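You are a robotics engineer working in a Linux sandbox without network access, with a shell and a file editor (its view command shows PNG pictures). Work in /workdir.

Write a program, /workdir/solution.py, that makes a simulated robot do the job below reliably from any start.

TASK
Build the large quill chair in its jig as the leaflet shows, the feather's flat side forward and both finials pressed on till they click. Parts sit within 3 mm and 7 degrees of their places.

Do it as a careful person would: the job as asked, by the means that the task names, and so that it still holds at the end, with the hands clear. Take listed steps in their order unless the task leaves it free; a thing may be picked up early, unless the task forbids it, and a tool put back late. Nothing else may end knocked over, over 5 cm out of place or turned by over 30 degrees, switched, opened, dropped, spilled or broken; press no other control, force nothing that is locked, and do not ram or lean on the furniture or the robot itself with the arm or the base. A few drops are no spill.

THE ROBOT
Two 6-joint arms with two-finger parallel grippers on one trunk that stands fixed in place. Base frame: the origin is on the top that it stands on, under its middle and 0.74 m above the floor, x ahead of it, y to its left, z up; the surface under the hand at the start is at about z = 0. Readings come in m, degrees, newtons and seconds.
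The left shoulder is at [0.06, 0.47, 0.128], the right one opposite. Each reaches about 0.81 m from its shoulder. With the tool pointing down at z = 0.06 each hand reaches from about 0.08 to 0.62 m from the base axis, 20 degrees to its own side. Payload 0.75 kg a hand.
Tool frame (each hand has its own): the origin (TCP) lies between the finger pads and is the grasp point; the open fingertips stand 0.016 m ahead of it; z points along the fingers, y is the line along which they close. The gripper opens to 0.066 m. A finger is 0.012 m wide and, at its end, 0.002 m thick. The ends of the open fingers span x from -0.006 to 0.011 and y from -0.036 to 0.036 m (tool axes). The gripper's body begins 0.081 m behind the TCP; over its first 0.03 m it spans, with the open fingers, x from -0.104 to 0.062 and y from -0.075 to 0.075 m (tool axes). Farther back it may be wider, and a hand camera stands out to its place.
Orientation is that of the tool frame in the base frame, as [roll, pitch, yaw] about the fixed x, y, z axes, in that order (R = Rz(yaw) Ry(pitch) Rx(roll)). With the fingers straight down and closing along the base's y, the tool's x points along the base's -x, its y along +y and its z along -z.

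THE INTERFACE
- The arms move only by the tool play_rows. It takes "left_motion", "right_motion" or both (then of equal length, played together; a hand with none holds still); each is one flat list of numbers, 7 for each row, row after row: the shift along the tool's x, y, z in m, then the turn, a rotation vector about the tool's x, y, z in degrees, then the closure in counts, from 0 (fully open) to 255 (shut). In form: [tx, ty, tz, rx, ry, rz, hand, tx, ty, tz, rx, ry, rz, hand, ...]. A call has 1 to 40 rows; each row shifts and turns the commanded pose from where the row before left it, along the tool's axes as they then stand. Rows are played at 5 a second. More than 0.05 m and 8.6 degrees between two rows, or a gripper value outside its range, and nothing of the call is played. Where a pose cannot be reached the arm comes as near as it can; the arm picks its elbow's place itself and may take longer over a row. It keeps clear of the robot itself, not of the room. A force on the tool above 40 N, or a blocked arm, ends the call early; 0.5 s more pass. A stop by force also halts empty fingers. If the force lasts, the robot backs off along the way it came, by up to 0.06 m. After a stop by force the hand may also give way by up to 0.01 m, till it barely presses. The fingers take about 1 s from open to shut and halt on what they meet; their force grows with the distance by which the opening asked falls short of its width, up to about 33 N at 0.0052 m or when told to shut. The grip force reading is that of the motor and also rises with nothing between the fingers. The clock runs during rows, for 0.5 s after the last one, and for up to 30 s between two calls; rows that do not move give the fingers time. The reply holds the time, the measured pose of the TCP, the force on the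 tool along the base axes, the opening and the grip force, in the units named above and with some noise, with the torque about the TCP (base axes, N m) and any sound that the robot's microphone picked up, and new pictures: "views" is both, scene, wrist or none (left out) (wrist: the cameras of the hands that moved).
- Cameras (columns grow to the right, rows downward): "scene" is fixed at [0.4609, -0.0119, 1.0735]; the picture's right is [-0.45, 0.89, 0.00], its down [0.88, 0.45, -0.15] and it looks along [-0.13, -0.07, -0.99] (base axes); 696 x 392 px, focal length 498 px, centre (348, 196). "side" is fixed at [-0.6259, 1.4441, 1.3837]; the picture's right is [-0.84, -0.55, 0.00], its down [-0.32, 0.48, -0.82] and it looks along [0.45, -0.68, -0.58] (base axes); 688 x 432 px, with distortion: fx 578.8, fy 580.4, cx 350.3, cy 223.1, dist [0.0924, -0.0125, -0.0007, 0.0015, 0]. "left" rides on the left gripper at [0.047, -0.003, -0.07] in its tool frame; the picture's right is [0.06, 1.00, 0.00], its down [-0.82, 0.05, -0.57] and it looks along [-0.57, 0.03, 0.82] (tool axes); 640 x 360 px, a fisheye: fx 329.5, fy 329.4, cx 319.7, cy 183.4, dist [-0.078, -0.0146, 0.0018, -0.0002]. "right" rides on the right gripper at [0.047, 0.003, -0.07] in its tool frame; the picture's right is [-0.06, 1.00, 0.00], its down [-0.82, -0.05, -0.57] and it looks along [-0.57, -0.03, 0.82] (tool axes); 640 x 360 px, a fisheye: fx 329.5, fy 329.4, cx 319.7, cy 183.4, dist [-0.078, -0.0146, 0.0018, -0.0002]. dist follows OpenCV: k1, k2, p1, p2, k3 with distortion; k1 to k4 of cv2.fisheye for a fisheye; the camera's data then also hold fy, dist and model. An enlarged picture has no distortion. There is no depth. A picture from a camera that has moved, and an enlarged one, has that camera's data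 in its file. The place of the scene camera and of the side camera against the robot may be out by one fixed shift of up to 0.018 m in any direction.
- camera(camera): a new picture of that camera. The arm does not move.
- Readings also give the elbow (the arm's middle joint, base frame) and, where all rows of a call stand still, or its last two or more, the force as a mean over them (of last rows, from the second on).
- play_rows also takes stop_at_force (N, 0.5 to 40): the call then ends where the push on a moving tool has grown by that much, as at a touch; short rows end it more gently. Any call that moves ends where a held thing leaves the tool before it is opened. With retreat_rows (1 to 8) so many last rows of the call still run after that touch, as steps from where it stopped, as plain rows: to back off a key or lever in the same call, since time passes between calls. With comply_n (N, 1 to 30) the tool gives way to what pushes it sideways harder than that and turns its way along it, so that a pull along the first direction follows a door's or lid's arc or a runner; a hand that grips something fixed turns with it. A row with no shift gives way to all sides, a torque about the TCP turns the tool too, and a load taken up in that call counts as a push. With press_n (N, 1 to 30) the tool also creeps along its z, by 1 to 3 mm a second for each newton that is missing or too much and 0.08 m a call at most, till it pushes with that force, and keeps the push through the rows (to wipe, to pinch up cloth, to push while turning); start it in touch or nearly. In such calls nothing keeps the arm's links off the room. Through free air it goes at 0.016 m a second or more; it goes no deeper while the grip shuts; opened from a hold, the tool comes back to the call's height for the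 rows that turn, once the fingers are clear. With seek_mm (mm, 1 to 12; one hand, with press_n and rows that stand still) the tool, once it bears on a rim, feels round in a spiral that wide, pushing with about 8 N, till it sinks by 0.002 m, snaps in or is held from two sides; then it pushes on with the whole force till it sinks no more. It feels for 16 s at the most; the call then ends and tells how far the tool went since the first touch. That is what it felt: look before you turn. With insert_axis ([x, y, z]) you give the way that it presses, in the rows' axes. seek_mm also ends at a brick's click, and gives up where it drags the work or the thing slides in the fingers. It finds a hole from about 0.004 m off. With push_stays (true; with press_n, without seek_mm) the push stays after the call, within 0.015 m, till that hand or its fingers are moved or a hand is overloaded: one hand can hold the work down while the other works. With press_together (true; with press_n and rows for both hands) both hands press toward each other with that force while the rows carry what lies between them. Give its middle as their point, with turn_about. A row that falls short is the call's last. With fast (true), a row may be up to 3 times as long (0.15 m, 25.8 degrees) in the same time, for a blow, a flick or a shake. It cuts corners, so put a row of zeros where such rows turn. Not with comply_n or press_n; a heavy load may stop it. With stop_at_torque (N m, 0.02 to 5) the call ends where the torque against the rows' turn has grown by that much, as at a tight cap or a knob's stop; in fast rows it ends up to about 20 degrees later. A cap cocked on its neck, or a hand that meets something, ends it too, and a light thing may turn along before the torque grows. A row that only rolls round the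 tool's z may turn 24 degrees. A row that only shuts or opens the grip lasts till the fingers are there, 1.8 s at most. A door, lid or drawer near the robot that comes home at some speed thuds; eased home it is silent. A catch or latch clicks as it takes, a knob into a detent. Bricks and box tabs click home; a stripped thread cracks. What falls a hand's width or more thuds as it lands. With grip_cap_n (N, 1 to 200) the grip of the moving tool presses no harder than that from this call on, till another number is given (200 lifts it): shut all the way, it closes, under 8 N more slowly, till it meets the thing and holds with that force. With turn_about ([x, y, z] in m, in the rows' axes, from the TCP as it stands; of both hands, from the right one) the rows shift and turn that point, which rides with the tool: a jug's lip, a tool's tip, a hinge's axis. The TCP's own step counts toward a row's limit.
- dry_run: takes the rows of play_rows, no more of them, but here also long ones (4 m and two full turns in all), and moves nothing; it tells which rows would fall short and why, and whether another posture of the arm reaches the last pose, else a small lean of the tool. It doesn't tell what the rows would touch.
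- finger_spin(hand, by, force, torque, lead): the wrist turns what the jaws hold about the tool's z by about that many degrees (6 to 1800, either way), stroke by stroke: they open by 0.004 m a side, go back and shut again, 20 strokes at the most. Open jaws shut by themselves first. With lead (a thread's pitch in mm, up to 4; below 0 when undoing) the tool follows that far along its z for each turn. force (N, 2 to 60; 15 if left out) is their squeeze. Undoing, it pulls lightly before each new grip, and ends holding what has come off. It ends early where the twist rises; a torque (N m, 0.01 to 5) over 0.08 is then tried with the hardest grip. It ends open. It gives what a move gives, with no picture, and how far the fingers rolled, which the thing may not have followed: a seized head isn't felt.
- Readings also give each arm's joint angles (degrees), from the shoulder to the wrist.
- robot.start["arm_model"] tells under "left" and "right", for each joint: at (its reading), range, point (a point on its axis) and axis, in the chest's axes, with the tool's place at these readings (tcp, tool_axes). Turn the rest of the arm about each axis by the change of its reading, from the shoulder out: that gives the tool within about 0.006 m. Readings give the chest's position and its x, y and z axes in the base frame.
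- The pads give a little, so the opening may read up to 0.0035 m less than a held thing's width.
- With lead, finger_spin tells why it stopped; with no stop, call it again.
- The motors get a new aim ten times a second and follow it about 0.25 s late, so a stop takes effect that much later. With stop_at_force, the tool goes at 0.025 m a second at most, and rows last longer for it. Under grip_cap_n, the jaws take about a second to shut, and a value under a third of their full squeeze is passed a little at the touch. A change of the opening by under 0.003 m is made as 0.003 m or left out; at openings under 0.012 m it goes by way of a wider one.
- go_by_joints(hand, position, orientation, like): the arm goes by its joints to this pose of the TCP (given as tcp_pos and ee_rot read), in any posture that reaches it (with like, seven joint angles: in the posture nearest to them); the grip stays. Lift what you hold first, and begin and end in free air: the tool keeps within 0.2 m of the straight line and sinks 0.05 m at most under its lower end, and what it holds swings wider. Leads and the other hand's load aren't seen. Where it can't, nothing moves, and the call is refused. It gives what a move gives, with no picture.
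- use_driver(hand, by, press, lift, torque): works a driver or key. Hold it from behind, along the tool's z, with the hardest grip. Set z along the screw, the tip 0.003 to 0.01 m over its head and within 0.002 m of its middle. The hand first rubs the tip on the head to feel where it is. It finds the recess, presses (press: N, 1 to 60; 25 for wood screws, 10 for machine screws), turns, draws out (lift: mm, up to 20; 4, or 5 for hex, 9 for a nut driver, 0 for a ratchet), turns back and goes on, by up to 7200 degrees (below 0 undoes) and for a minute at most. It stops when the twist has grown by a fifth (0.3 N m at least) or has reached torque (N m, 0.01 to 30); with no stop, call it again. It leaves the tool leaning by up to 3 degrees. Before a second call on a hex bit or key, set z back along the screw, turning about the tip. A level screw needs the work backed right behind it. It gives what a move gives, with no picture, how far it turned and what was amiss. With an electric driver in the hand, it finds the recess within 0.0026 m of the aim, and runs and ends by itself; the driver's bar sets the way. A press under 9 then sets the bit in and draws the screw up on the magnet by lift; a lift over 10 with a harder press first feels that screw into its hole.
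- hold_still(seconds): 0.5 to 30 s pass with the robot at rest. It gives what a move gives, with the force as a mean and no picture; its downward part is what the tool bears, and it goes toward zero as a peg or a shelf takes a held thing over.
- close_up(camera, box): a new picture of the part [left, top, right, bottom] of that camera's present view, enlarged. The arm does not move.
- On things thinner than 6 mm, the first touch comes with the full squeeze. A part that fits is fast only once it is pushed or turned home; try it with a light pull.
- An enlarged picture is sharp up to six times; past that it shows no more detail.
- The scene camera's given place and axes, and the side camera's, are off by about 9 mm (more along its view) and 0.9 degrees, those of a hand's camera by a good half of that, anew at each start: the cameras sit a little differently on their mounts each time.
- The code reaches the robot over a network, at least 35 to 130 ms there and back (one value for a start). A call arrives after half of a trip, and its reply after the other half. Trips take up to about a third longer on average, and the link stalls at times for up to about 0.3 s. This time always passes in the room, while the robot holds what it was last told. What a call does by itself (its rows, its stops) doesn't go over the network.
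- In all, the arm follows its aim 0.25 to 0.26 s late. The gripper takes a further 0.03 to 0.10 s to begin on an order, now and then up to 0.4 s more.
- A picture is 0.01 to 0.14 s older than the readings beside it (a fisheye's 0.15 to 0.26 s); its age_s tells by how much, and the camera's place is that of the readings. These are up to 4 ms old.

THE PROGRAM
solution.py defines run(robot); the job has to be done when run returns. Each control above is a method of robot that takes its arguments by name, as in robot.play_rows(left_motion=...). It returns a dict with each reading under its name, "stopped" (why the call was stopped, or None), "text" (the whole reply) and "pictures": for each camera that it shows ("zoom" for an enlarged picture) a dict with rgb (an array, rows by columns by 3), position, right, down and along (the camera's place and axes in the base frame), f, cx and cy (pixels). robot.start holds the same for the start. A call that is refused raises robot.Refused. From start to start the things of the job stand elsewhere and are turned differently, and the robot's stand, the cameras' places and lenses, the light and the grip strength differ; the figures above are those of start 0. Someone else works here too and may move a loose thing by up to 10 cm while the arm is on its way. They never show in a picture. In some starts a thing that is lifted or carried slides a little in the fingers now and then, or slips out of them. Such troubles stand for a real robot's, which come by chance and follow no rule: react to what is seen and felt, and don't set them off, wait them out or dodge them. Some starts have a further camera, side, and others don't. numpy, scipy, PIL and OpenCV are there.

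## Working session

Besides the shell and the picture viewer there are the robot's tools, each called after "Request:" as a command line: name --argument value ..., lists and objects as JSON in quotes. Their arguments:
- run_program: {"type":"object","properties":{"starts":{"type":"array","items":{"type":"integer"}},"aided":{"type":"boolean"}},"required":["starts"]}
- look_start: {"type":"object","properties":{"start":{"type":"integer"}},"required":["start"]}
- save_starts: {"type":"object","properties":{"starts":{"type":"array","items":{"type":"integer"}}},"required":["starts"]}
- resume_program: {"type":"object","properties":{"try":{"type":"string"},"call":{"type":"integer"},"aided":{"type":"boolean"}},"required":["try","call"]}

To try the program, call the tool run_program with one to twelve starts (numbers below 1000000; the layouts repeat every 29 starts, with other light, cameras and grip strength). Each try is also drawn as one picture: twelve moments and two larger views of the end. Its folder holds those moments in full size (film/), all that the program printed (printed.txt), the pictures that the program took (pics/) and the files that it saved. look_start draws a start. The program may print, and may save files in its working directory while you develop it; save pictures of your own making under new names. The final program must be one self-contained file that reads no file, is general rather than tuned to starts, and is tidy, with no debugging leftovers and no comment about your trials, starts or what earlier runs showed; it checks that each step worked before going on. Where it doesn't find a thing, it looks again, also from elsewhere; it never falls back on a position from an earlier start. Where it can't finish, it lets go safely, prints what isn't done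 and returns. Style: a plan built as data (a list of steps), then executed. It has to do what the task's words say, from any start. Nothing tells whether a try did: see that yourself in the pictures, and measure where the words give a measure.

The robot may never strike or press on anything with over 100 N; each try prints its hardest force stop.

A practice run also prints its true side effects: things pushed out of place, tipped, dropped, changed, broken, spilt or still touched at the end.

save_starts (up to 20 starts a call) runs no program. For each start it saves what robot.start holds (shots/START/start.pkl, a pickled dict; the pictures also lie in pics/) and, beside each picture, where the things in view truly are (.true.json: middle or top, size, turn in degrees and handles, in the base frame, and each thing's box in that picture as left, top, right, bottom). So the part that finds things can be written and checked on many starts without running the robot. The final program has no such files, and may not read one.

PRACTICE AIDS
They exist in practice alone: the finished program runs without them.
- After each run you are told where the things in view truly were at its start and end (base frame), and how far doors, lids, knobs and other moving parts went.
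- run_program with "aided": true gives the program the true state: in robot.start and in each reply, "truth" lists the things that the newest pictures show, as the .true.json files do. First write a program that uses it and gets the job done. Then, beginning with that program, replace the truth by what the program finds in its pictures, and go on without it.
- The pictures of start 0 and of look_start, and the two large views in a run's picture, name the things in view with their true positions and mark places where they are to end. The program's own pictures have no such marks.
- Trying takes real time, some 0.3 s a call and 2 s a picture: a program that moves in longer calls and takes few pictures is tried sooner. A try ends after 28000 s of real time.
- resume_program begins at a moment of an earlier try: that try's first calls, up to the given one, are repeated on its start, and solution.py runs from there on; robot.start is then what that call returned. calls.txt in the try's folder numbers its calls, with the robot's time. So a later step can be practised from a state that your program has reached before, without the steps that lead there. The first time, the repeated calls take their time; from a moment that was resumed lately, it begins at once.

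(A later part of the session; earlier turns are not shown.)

View /workdir/pics/m.png

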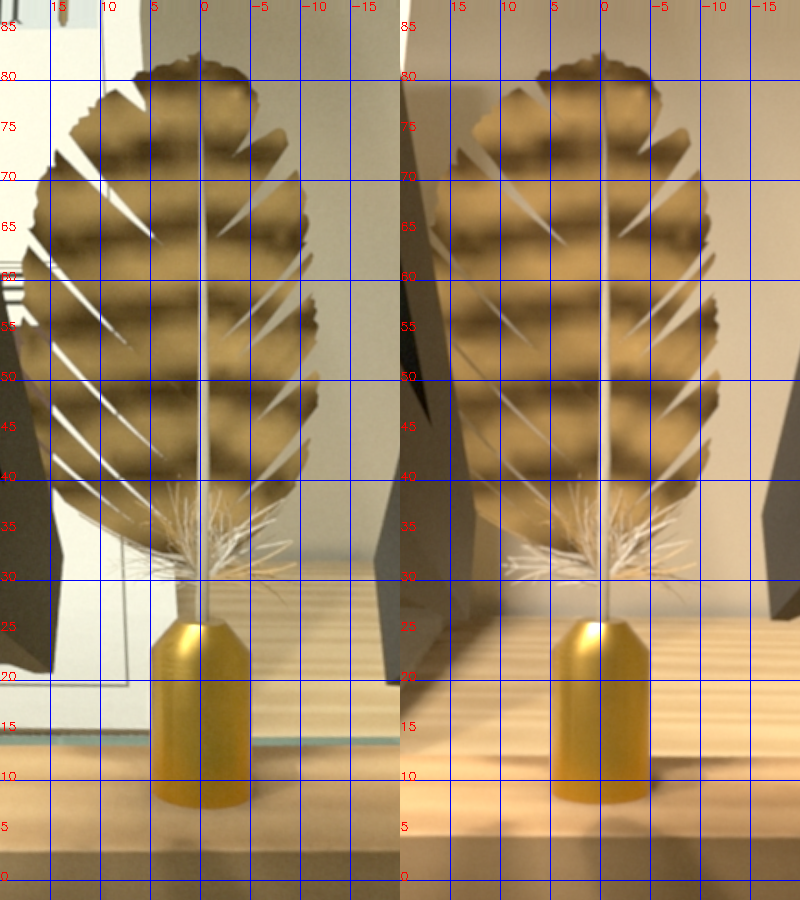

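```bash
cd /workdir/dev; wc -l *.py; cat p1_geom.py p2_arm.py
```

```text
    88 dbg.py
    24 devlib.py
    10 draw.py
   127 e.py
     8 ed.py
    12 lay.py
   215 p1_geom.py
   268 p2_arm.py
   287 p3_see.py
   143 p4_parts.py
   395 p5_bench.py
   419 p6_job.py
    31 p7_plan.py
    10 t1.py
     6 t2.py
    40 t3.py
     8 t4.py
     2 t5.py
    13 t6.py
     8 vs.py
  2114 total
import collections
import functools
import itertools

import cv2
import numpy as np
from scipy.spatial.transform import Rotation

DEG = np.pi / 180
X, Y, Z = np.eye(3)
RANDOM = np.random.default_rng(0)


# ---------------------------------------------------------------- poses (millimetres, radians)

def rot(axis, angle):
    x, y, z = axis
    k = np.array([[0, -z, y], [z, 0, -x], [-y, x, 0]])
    return np.eye(3) + np.sin(angle) * k + (1 - np.cos(angle)) * k @ k


def pose(p=(0, 0, 0), r=np.eye(3)):
    t = np.eye(4)
    t[:3, :3], t[:3, 3] = r, p
    return t


def flat(x, y, z, yaw=0.0):
    return pose((x, y, z), rot(Z, yaw))


def inv(t):
    return pose(-t[:3, :3].T @ t[:3, 3], t[:3, :3].T)


def apply(t, points):
    return np.asarray(points, float) @ t[:3, :3].T + t[:3, 3]


def turn_of(r):
    return Rotation.from_matrix(r).as_rotvec()


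def from_twist(v):
    return pose(v[:3], Rotation.from_rotvec(v[3:]).as_matrix())


def to_twist(t):
    return np.r_[t[:3, 3], turn_of(t[:3, :3])]


def carry(t):
    """The matrix that turns a small move, given in the frame that t places, into one in the outer frame."""
    r = t[:3, :3]
    return np.block([[r, np.cross(t[:3, 3], r.T).T], [np.zeros((3, 3)), r]])


def camera_of(picture):
    u, _, vt = np.linalg.svd(np.array([picture[k] for k in ("right", "down", "along")], float).T)
    return pose(1000 * np.array(picture["position"]), u @ vt)


def unit(v):
    v = np.asarray(v, float)
    return v / np.maximum(np.linalg.norm(v, axis=-1, keepdims=True), 1e-9)


def norm(v):
    return float(np.linalg.norm(v))


def yaw_of(t):
    return np.arctan2(t[1, 0], t[0, 0])


def lean_of(t):
    return np.arccos(np.clip(t[2, 2], -1, 1))


def wrap(angle, period=2 * np.pi):
    return (angle + period / 2) % period - period / 2


def spread(shift, turn):
    """A diagonal covariance of a pose from deviations in mm and degrees."""
    return np.diag(np.r_[np.ones(3) * shift, np.ones(3) * turn * DEG] ** 2)


# ---------------------------------------------------------------- shapes

class Shape:
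    """The edges by which a thing is seen and the solids by which it hides or blocks others."""

    SKIN = 0.25

    def __init__(self, step=0.6):
        self.step = step
        self.samples = np.zeros((0, 13))
        self.boxes, self.rods, self.balls = [], [], []

    def _add(self, points, tangents, ridge=0, mouth=(0, 0, 0, 0, 0, 0)):
        extra = np.tile(np.r_[ridge, mouth], (len(points), 1))
        self.samples = np.vstack([self.samples, np.hstack([points, tangents, extra])])

    def line(self, a, b, ridge=0):
        a, b = np.array(a, float), np.array(b, float)
        n = max(2, int(norm(b - a) / self.step + 0.37))
        s = (np.arange(n)[:, None] + 0.5) / n
        self._add(a + s * (b - a), np.tile((b - a) / n, (n, 1)), ridge)

    def circle(self, centre, radius, **more):
        n = int(2 * np.pi * radius / self.step + 0.37)
        a = np.arange(n) * 2 * np.pi / n
        out = np.c_[np.cos(a), np.sin(a), 0 * a]
        self._add(np.array(centre) + radius * out, np.cross(Z, out) * 2 * np.pi * radius / n, **more)

    def hole(self, x, y, z, rim, bore, side=1):
        """A countersunk hole in a face at height z that looks up (side 1) or down (side -1)."""
        self.circle((x, y, z), rim)
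        self.circle((x, y, z - side * (rim - bore)), bore, mouth=(x, y, z, rim, side, 0))

    def frame(self, lo, hi):
        ends = np.array([lo, hi], float)
        for k in range(3):
            for i in (0, 1):
                for j in (0, 1):
                    a = np.zeros(3)
                    a[(k + 1) % 3], a[(k + 2) % 3] = ends[i, (k + 1) % 3], ends[j, (k + 2) % 3]
                    self.line(a + np.eye(3)[k] * lo[k], a + np.eye(3)[k] * hi[k])

    def box(self, lo, hi, edges=True):
        self.boxes.append(np.array([lo, hi], float))
        if edges:
            self.frame(lo, hi)

    def rod(self, a, b, radius, edges=True):
        self.rods.append((np.array(a, float), np.array(b, float), radius, edges))

    def drum(self, z0, z1, radius, rims=(0, 1), at=(0, 0)):
        self.rod((*at, z0), (*at, z1), radius)
        for k in rims:
            self.circle((*at, (z0, z1)[k]), radius)

    def outline(self, eye):
        """Edge points, their spacing vectors, line widths, and where their sight lines begin."""
        s = self.samples
        p, start, ok = s[:, :3], s[:, :3].copy(), np.ones(len(s), bool)
        sunk = s[:, 10] > 0
        if sunk.any():
            m, ray = s[sunk], eye - p[sunk]
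            k = (m[:, 9] - m[:, 2]) / (ray[:, 2] + 1e-9)
            start[sunk] = m[:, :3] + ray * k[:, None]
            ok[sunk] = (k > 0) & (np.linalg.norm(start[sunk] - m[:, 7:10], axis=1) < m[:, 10] - 0.2)
        parts = [(p, s[:, 3:6])]
        for a, b, radius, edges in self.rods:
            if edges:
                axis = unit(b - a)
                to = eye - a - axis * ((eye - a) @ axis)
                c = min(radius / max(norm(to), 1e-6), 1.0)
                n = max(2, int(norm(b - a) / self.step + 0.37))
                along = a + (np.arange(n)[:, None] + 0.5) / n * (b - a)
                for side in (1, -1):
                    out = unit(to) * c + side * np.sqrt(1 - c * c) * np.cross(axis, unit(to))
                    parts.append((along + radius * out, np.tile((b - a) / n, (n, 1))))
        for centre, radius in self.balls:
            to = unit(eye - centre)
            c = min(radius / norm(eye - centre), 1.0)
            u = unit(np.cross(to, (0.3, 0.5, 0.81)))
            a = np.arange(72)[:, None] * 5 * DEG
            out = np.cos(a) * u + np.sin(a) * np.cross(to, u)
            parts.append((centre + radius * (to * c + np.sqrt(1 - c * c) * out),
                          np.cross(to, out) * radius * 5 * DEG))
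        p, t = np.vstack([q[0] for q in parts]), np.vstack([q[1] for q in parts])
        more = len(p) - len(s)
        return (p, t, np.r_[s[:, 6], np.zeros(more)], np.vstack([start, p[len(s):]]),
                np.r_[ok, np.ones(more, bool)])

    def hides(self, points, eye, skin=SKIN):
        """Which of the sight lines from the points to the eye pass through a solid."""
        d = eye - points
        hit = np.zeros(len(points), bool)
        for lo, hi in self.boxes:
            t0, t1 = (lo + skin - points) / (d + 1e-12), (hi - skin - points) / (d + 1e-12)
            hit |= np.maximum(np.minimum(t0, t1).max(1), 0) < np.minimum(np.maximum(t0, t1).min(1), 1)
        for a, b, radius, _ in self.rods:
            axis = unit(b - a)
            h, dh = (points - a) @ axis, d @ axis + 1e-12
            o, e = points - a - h[:, None] * axis, d - dh[:, None] * axis
            ee, oe = (e * e).sum(1) + 1e-12, (o * e).sum(1)
            root = np.sqrt(np.maximum(oe * oe - ee * ((o * o).sum(1) - (radius - skin) ** 2), 0))
            t0, t1 = (skin - h) / dh, (norm(b - a) - skin - h) / dh
            hit |= (np.maximum(np.maximum((-oe - root) / ee, np.minimum(t0, t1)), 0)
                    < np.minimum(np.minimum((-oe + root) / ee, np.maximum(t0, t1)), 1))
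        for centre, radius in self.balls:
            k = np.clip(((centre - points) * d).sum(1) / (d * d).sum(1), 0, 1)
            hit |= np.linalg.norm(points + k[:, None] * d - centre, axis=1) < radius - skin
        return hit

    def gap(self, points):
        """The distance of each point from the nearest solid, negative inside."""
        best = np.full(len(points), 1e3)
        for lo, hi in self.boxes:
            q = np.abs(points - (lo + hi) / 2) - (hi - lo) / 2
            best = np.minimum(best, np.linalg.norm(np.maximum(q, 0), axis=1) + np.minimum(q.max(1), 0))
        for a, b, radius, _ in self.rods:
            axis = unit(b - a)
            o = points - (a + b) / 2
            h = o @ axis
            q = np.c_[np.linalg.norm(o - h[:, None] * axis, axis=1) - radius, np.abs(h) - norm(b - a) / 2]
            best = np.minimum(best, np.linalg.norm(np.maximum(q, 0), axis=1) + np.minimum(q.max(1), 0))
        for centre, radius in self.balls:
            best = np.minimum(best, np.linalg.norm(points - centre, axis=1) - radius)
        return best


# ---------------------------------------------------------------- the arms

class Trouble(Exception):
    """A step did not come off; it may be tried again."""


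class Arm:
    """One arm: its chain, the errors of that chain as pictures reveal them, and its moves."""

    UPPER, FORE, HAND = np.array([59.55, 0, 300]), 300.0, 199.7
    FLANGE = np.array([[0, 0, 1.0], [0, 1, 0], [-1, 0, 0]])
    LOW, HIGH = np.array([[-170, -95, 24, -150, 12, -171], [170, 66, 174, 150, 122, 171]]) * DEG
    # Deviations of the errors: stand (6), joint zeros (6), sag per N m (6), camera mount (6).
    DOUBT = np.r_[25, 25, 5, 0.015, 0.015, 0.06, [0.04] * 6, 1e-6, 0.003, 0.003, 0.01, 0.01, 1e-6,
                  1, 1, 1, 0.008, 0.008, 0.008]
    MISFIT = spread(0.4, 0.08)
    # Per joint: its stiffness in N m per radian, how far it wiggles beyond its friction, and in which phase.
    STIFFNESS = np.array([43, 265, 240, 20, 110, 10.0])
    WIGGLE, PHASE = np.array([0.12, 0.1, 0.1, 0.17, 0.2, 0.15]) * DEG, np.array([0, 1, 3, 0, 1, 2]) * np.pi / 2

    def __init__(self, robot, hand):
        self.robot, self.hand = robot, hand
        start = robot.start
        self.shoulder = 1000 * (np.array(start["chest position"]) + start["arm_model"][hand]["point"][1])
        self.lens = start["pictures"][hand]
        self.side = np.sign(self.shoulder[1])
        self.stand, self.errors, self.sights = np.eye(4), np.zeros(24), []
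        self.error_cov, self.last_sight = np.diag(self.DOUBT ** 2), None
        self.closure, self.held, self.order, self.white = 0, None, None, None
        self.slack, self.creeps, self.heard = np.zeros(6), 0, ""
        self.lag, self.lag_cov = np.zeros((6, 2)), np.tile(np.diag([0.15, 0.08]) ** 2, (6, 1, 1))
        self.take(start)
        self.mount = inv(self.read) @ camera_of(self.lens)
        self.eye = self.mount

    def take(self, reply):
        turn = Rotation.from_euler("xyz", reply[self.hand + "_ee_rot"], degrees=True).as_matrix()
        self.read = pose(1000 * np.array(reply[self.hand + "_tcp_pos"]), turn)
        self.q = self.solve(self.read)
        self.width = 1000 * reply[self.hand + "_width"]
        self.reply = reply
        self.heard += " click" * ("click" in reply["text"].lower())

    def chain(self, q):
        """The tool's pose, the joints' axes and a point on each, in the robot's base frame."""
        waist = rot(Z, q[0])
        elbow = self.shoulder + waist @ rot(Y, q[1]) @ self.UPPER
        fore = waist @ rot(Y, q[1] + q[2] - np.pi / 2)
        wrist = elbow + fore[:, 0] * self.FORE
        rolled = fore @ rot(X, q[3])
        end = rolled @ rot(Y, q[4]) @ rot(X, q[5])
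        axes = np.array([Z, waist[:, 1], waist[:, 1], fore[:, 0], rolled[:, 1], end[:, 0]])
        pivots = np.array([self.shoulder, self.shoulder, elbow, wrist, wrist, wrist])
        return pose(wrist + end[:, 0] * self.HAND, end @ self.FLANGE), axes, pivots

    def solve(self, tool):
        """The joint angles for a tool pose in the base frame; the arm is stretched if it is too far."""
        w = tool[:3, 3] - tool[:3, 2] * self.HAND - self.shoulder
        far, upper = norm(w), norm(self.UPPER)
        rise, waist = np.arctan2(w[2], np.hypot(w[0], w[1])), np.arctan2(w[1], w[0])
        a, b = (np.arccos(np.clip((u * u + far * far - v * v) / (2 * u * far), -1, 1))
                for u, v in ((upper, self.FORE), (self.FORE, upper)))
        lift = np.arctan2(self.UPPER[2], self.UPPER[0]) - rise - a
        m = (rot(Z, waist) @ rot(Y, b - rise)).T @ tool[:3, :3] @ self.FLANGE.T
        return np.array([waist, lift, b - rise - lift + np.pi / 2, np.arctan2(m[1, 0], -m[2, 0]),
                         np.arccos(np.clip(m[0, 0], -1, 1)), np.arctan2(m[0, 1], m[0, 2])])

    def load(self, q):
        """The torque of the arm's weight on each joint, in N m."""
        tool, axes, p = self.chain(q)
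        torque = np.zeros(6)
        for mass, centre, n in ((0.8, 0.3 * p[1] + 0.7 * p[2], 2), (0.75, 0.45 * p[2] + 0.55 * p[3], 3),
                                (0.85, p[3] + 90 * tool[:3, 2], 6)):
            arm = centre - p[:n]
            torque[:n] += 0.00981 * mass * (axes[:n, 1] * arm[:, 0] - axes[:n, 0] * arm[:, 1])
        return torque

    # ------------------------------------------------------------ where the hand truly is

    def predict(self, q, slopes=False):
        """The camera's pose in the mat's frame by the fitted errors, and how it changes with them."""
        e, load = self.errors, self.load(q)
        tool, axes, pivots = self.chain(q + e[6:12] + e[12:18] * load)
        camera = tool @ self.eye @ from_twist(e[18:])
        place = self.stand @ from_twist(e[:6]) @ camera
        if not slopes:
            return place
        r = camera[:3, :3]
        joints = np.vstack([(np.cross(axes, camera[:3, 3] - pivots) @ r).T, (axes @ r).T])
        return place, np.hstack([carry(inv(camera)), joints, joints * load, np.eye(6)])

    def learn(self, q, place, info, pull):
        """Refit the errors with one more sight: a camera pose, its information and its gradient."""
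        soften = np.linalg.inv(np.eye(6) + info @ self.MISFIT)
        self.sights.append((q, place, soften @ info, soften @ pull))
        for turn in range(4 if len(self.sights) < 8 else 1):
            h, g = np.diag(self.DOUBT ** -2.0), -self.errors / self.DOUBT ** 2
            for at, seen, weight, bias in self.sights[-70:] + self.sights[:-70][:12]:
                guess, j = self.predict(at, True)
                miss = to_twist(inv(guess) @ seen)
                trust = 1.0 if seen is place and not turn else 1 / (1 + miss @ weight @ miss / 30)
                h += trust * j.T @ weight @ j
                g += trust * j.T @ (weight @ miss + bias)
            self.errors = self.errors + np.linalg.solve(h, g)
        self.error_cov = np.linalg.inv(h)

    def camera(self, q=None):
        """The camera's pose; near the latest sight it includes what the fitted errors leave over."""
        q = self.q if q is None else q
        place = self.predict(q)
        if self.last_sight is not None:
            at, rest = self.last_sight
            place = place @ from_twist(rest * np.exp(-np.sum((q - at) ** 2) / 0.25))
        return place

    def tool(self, q=None):
        return self.camera(q) @ inv(self.eye)

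    def reach(self, tool, rounds=3):
        """The joint readings at which the tool truly has this pose in the mat's frame."""
        aim = inv(self.stand) @ tool
        for _ in range(rounds):
            q = self.solve(aim)
            aim = self.chain(q)[0] @ inv(self.tool(q)) @ tool
        return self.solve(aim)

    def reaches(self, *tools):
        return all(self.allows(self.reach(tool)) for tool in tools)

    def allows(self, q, margin=0.0):
        return (q > self.LOW - margin).all() and (q < self.HIGH + margin).all()

    # ------------------------------------------------------------ moving

    def lead(self, q, heading):
        """How far the order has to lie beyond q against weight, and against friction for joints on the move."""
        load = self.load(q)
        weight = np.array([0, -0.25 - 0.093 * load[1], -0.16 * load[2], 0, -0.1, 0])
        friction = np.array([0.15, 0.55 + 0.043 * load[1], 0.13 * load[2], 0.15, 0.23, 0.18])
        return (weight + self.lag[:, 0] + heading * np.abs(friction + self.lag[:, 1])) * DEG

    def note_lag(self, q, heading, travelled):
        """Correct the leads by how far from q the joints that moved came to rest."""
        for j in np.flatnonzero(heading):
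            far, h = min(1.0, travelled[j] / (10 * DEG)), np.array([1, heading[j]])
            cov = self.lag_cov[j] + np.diag([0.02 ** 2 + far * 0.06 ** 2, far * 0.02 ** 2])
            gain = cov @ h / (h @ cov @ h + 0.17 ** 2)
            self.lag[j] += gain * np.clip((q[j] - self.q[j]) / DEG, -0.7, 0.7)
            self.lag_cov[j] = cov - np.outer(gain, h @ cov)

    def jump(self, q):
        """Go by the robot's own planning, which also leaves the ordered pose known."""
        tool = self.chain(q)[0]
        self.take(self.robot.go_by_joints(
            hand=self.hand, position=(tool[:3, 3] / 1000).tolist(),
            orientation=Rotation.from_matrix(tool[:3, :3]).as_euler("xyz", degrees=True).tolist()))
        self.order = q

    def play(self, orders, **options):
        """Play one row for each set of ordered joint angles."""
        for i in range(0, len(orders), 40):
            tools = [self.chain(q)[0] for q in [self.order] + orders[i:i + 40]]
            steps = [to_twist(inv(a) @ b) for a, b in zip(tools, tools[1:])]
            rows = [float(v) for s in steps for v in (*s[:3] / 1000, *s[3:] / DEG, self.closure)]
            self.take(self.robot.play_rows(**{self.hand + "_motion": rows}, **options))
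            self.order = orders[i:i + 40][-1]
            if self.reply["stopped"]:
                self.order = self.q + self.lead(self.q, 0)
                raise Trouble(f"the {self.hand} arm stopped: {self.reply['stopped']}")

    def follow(self, path, pace=30.0, free=True):
        """Bring the joint readings along a path, by at most pace mm a row. In free air the leads are learnt."""
        orders, at, heading = [self.order], self.q, np.zeros(6)
        for q in path:
            moves = np.abs(q - at) > 0.025 * DEG
            heading, at = np.where(moves, np.sign(q - at), heading), np.where(moves, q, at)
            orders.append(np.where(heading, q + self.lead(q, heading), self.order))
        travelled = np.abs(at - self.q)
        self.play(self.timed(orders, pace) + [orders[-1]] * 2 + [at + self.lead(at, 0)])
        if free:
            self.note_lag(path[-1], heading, travelled)
        if travelled.max() > 8 * DEG:
            self.slack, self.creeps = np.zeros(6), 0

    def joints(self, start, goal, count):
        """Joint readings for so many steps along the straight line between two poses in the mat's frame."""
        shift, turn = (goal - start)[:3, 3], turn_of(goal[:3, :3] @ start[:3, :3].T)
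        path = [self.reach(pose(start[:3, 3] + k * shift, Rotation.from_rotvec(k * turn).as_matrix() @ start[:3, :3]))
                for k in np.arange(1, count + 1) / count]
        if not all(self.allows(q, 3 * DEG) for q in path):
            raise Trouble(f"the {self.hand} arm does not reach")
        return path

    def glide(self, *goals, pace=20.0, free=True):
        """Move the tool along straight lines through poses in the mat's frame."""
        legs = zip((self.tool(),) + goals, goals)
        self.follow([q for a, b in legs for q in self.joints(a, b, 2 + int(norm((b - a)[:3, 3]) / 6))], pace, free)

    def wiggle(self, orders):
        """Play orders with a wiggle that dies away at the end; it frees the joints of their friction."""
        size, orders = self.lead(self.q, 1) - self.lead(self.q, 0) + self.WIGGLE, orders + orders[-1:] * 6
        self.play([order + size * np.sin(k * np.pi / 2 + self.PHASE) * min(1, (len(orders) + 6 - k) / 12)
                   for k, order in enumerate(orders)] + orders[-1:])

    def line(self, goal, pace):
        """Orders for a short straight move from where the tool is."""
        start, lead = self.tool(), self.lead(self.q, 0) + self.slack
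        return [q + lead for q in self.joints(start, goal, max(4, int(norm((goal - start)[:3, 3]) / pace)))]

    def creep(self, goal, pace=3.0, free=True):
        """Make a fine move. In free air, what the joints fall short by is made up for from then on."""
        self.wiggle(self.line(goal, pace))
        if free:
            self.creeps += 1
            self.slack += np.clip(self.reach(goal) - self.q, -DEG, DEG) * max(0.4, 1 / (self.creeps + 0.3))

    def settle(self, goal, point, aside, above):
        """Bring a point (tool's frame) to where it is at the goal, within so much aside and above or below."""
        for more in (1, 1, 1.15, 1.3):
            miss = apply(self.tool(), point) - apply(goal, point)
            if norm(miss[:2]) < aside * more and abs(miss[2]) < above * more:
                break
            self.creep(goal)

    def press(self, goal, point, force, keep=1.0, pace=1.5):
        """Go to the goal and push the point (tool's frame) straight down with a force, of which a share is
        kept up. The joints are ordered on by what that force bends them, so it does not slant."""
        tool, axes, pivots = self.chain(self.reach(goal))
        levers = np.cross(axes, apply(tool, point) - pivots)[:, 2] / 1000
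        bend = -levers / self.STIFFNESS
        bend *= max(force, min(1.8 * force, 0.0014 * force / -(bend @ levers)))
        orders = self.line(goal, pace)
        shares = np.r_[np.linspace(0, 1, 8 + int(force / 3))[1:], [1, 1, 1, (1 + keep) / 2, keep] if keep < 1 else []]
        self.wiggle(orders + [orders[-1] + share * bend for share in shares])

    def timed(self, orders, pace):
        """Rows along a line of orders that start and end gently."""
        fine = np.vstack([np.linspace(a, b, 2 + int(np.abs(b - a).max() / (3 * DEG)))[1:]
                          for a, b in zip(orders, orders[1:])])
        fine = np.vstack([orders[0], fine])
        tools = [self.chain(q)[0] for q in fine]
        steps = np.array([to_twist(inv(a) @ b) for a, b in zip(tools, tools[1:])])
        cost = np.maximum.reduce([np.linalg.norm(steps[:, :3], axis=1) / pace,
                                  np.linalg.norm(steps[:, 3:], axis=1) / (min(7.5, 0.4 * pace) * DEG),
                                  np.abs(np.diff(fine, axis=0)).max(1) / (10 * DEG)])
        done = np.r_[0, np.cumsum(cost + 1e-9)]
        n = int(done[-1]) + (3 if done[-1] > 2 else 1)
        speed = np.minimum(1, 0.34 * np.minimum(np.arange(n) + 1, n - np.arange(n)))
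        speed = speed if n > 4 else np.ones(n)
        marks = np.cumsum(speed) / speed.sum() * done[-1]
        return [np.array([np.interp(m, done, fine[:, j]) for j in range(6)]) for m in marks]

    def grip(self, opening, **options):
        self.closure = int(np.clip(255 * (1 - opening / 66), 0, 255))
        self.play([self.order] * 3, **options)

    def picture(self, point=None, size=360):
        """An undistorted picture of a square of the hand camera's view, round a point in the camera's frame."""
        lens, middle = self.lens, np.array([320.0, 180.0])
        if point is not None:
            angle = np.arctan2(np.hypot(*point[:2]), point[2])
            angle *= 1 + np.polyval(np.r_[lens["dist"][::-1], 0], angle ** 2)
            middle = np.array([lens["cx"], lens["cy"]]) + lens["f"] * angle * unit(point[:2])
        corner = np.clip(middle - size / 2, 0, np.array(lens["rgb"].shape[1::-1]) - size).astype(int)
        box = [int(v) for v in (*corner, *(corner + size))]
        return self.robot.close_up(camera=self.hand, box=box)["pictures"]["zoom"]
```

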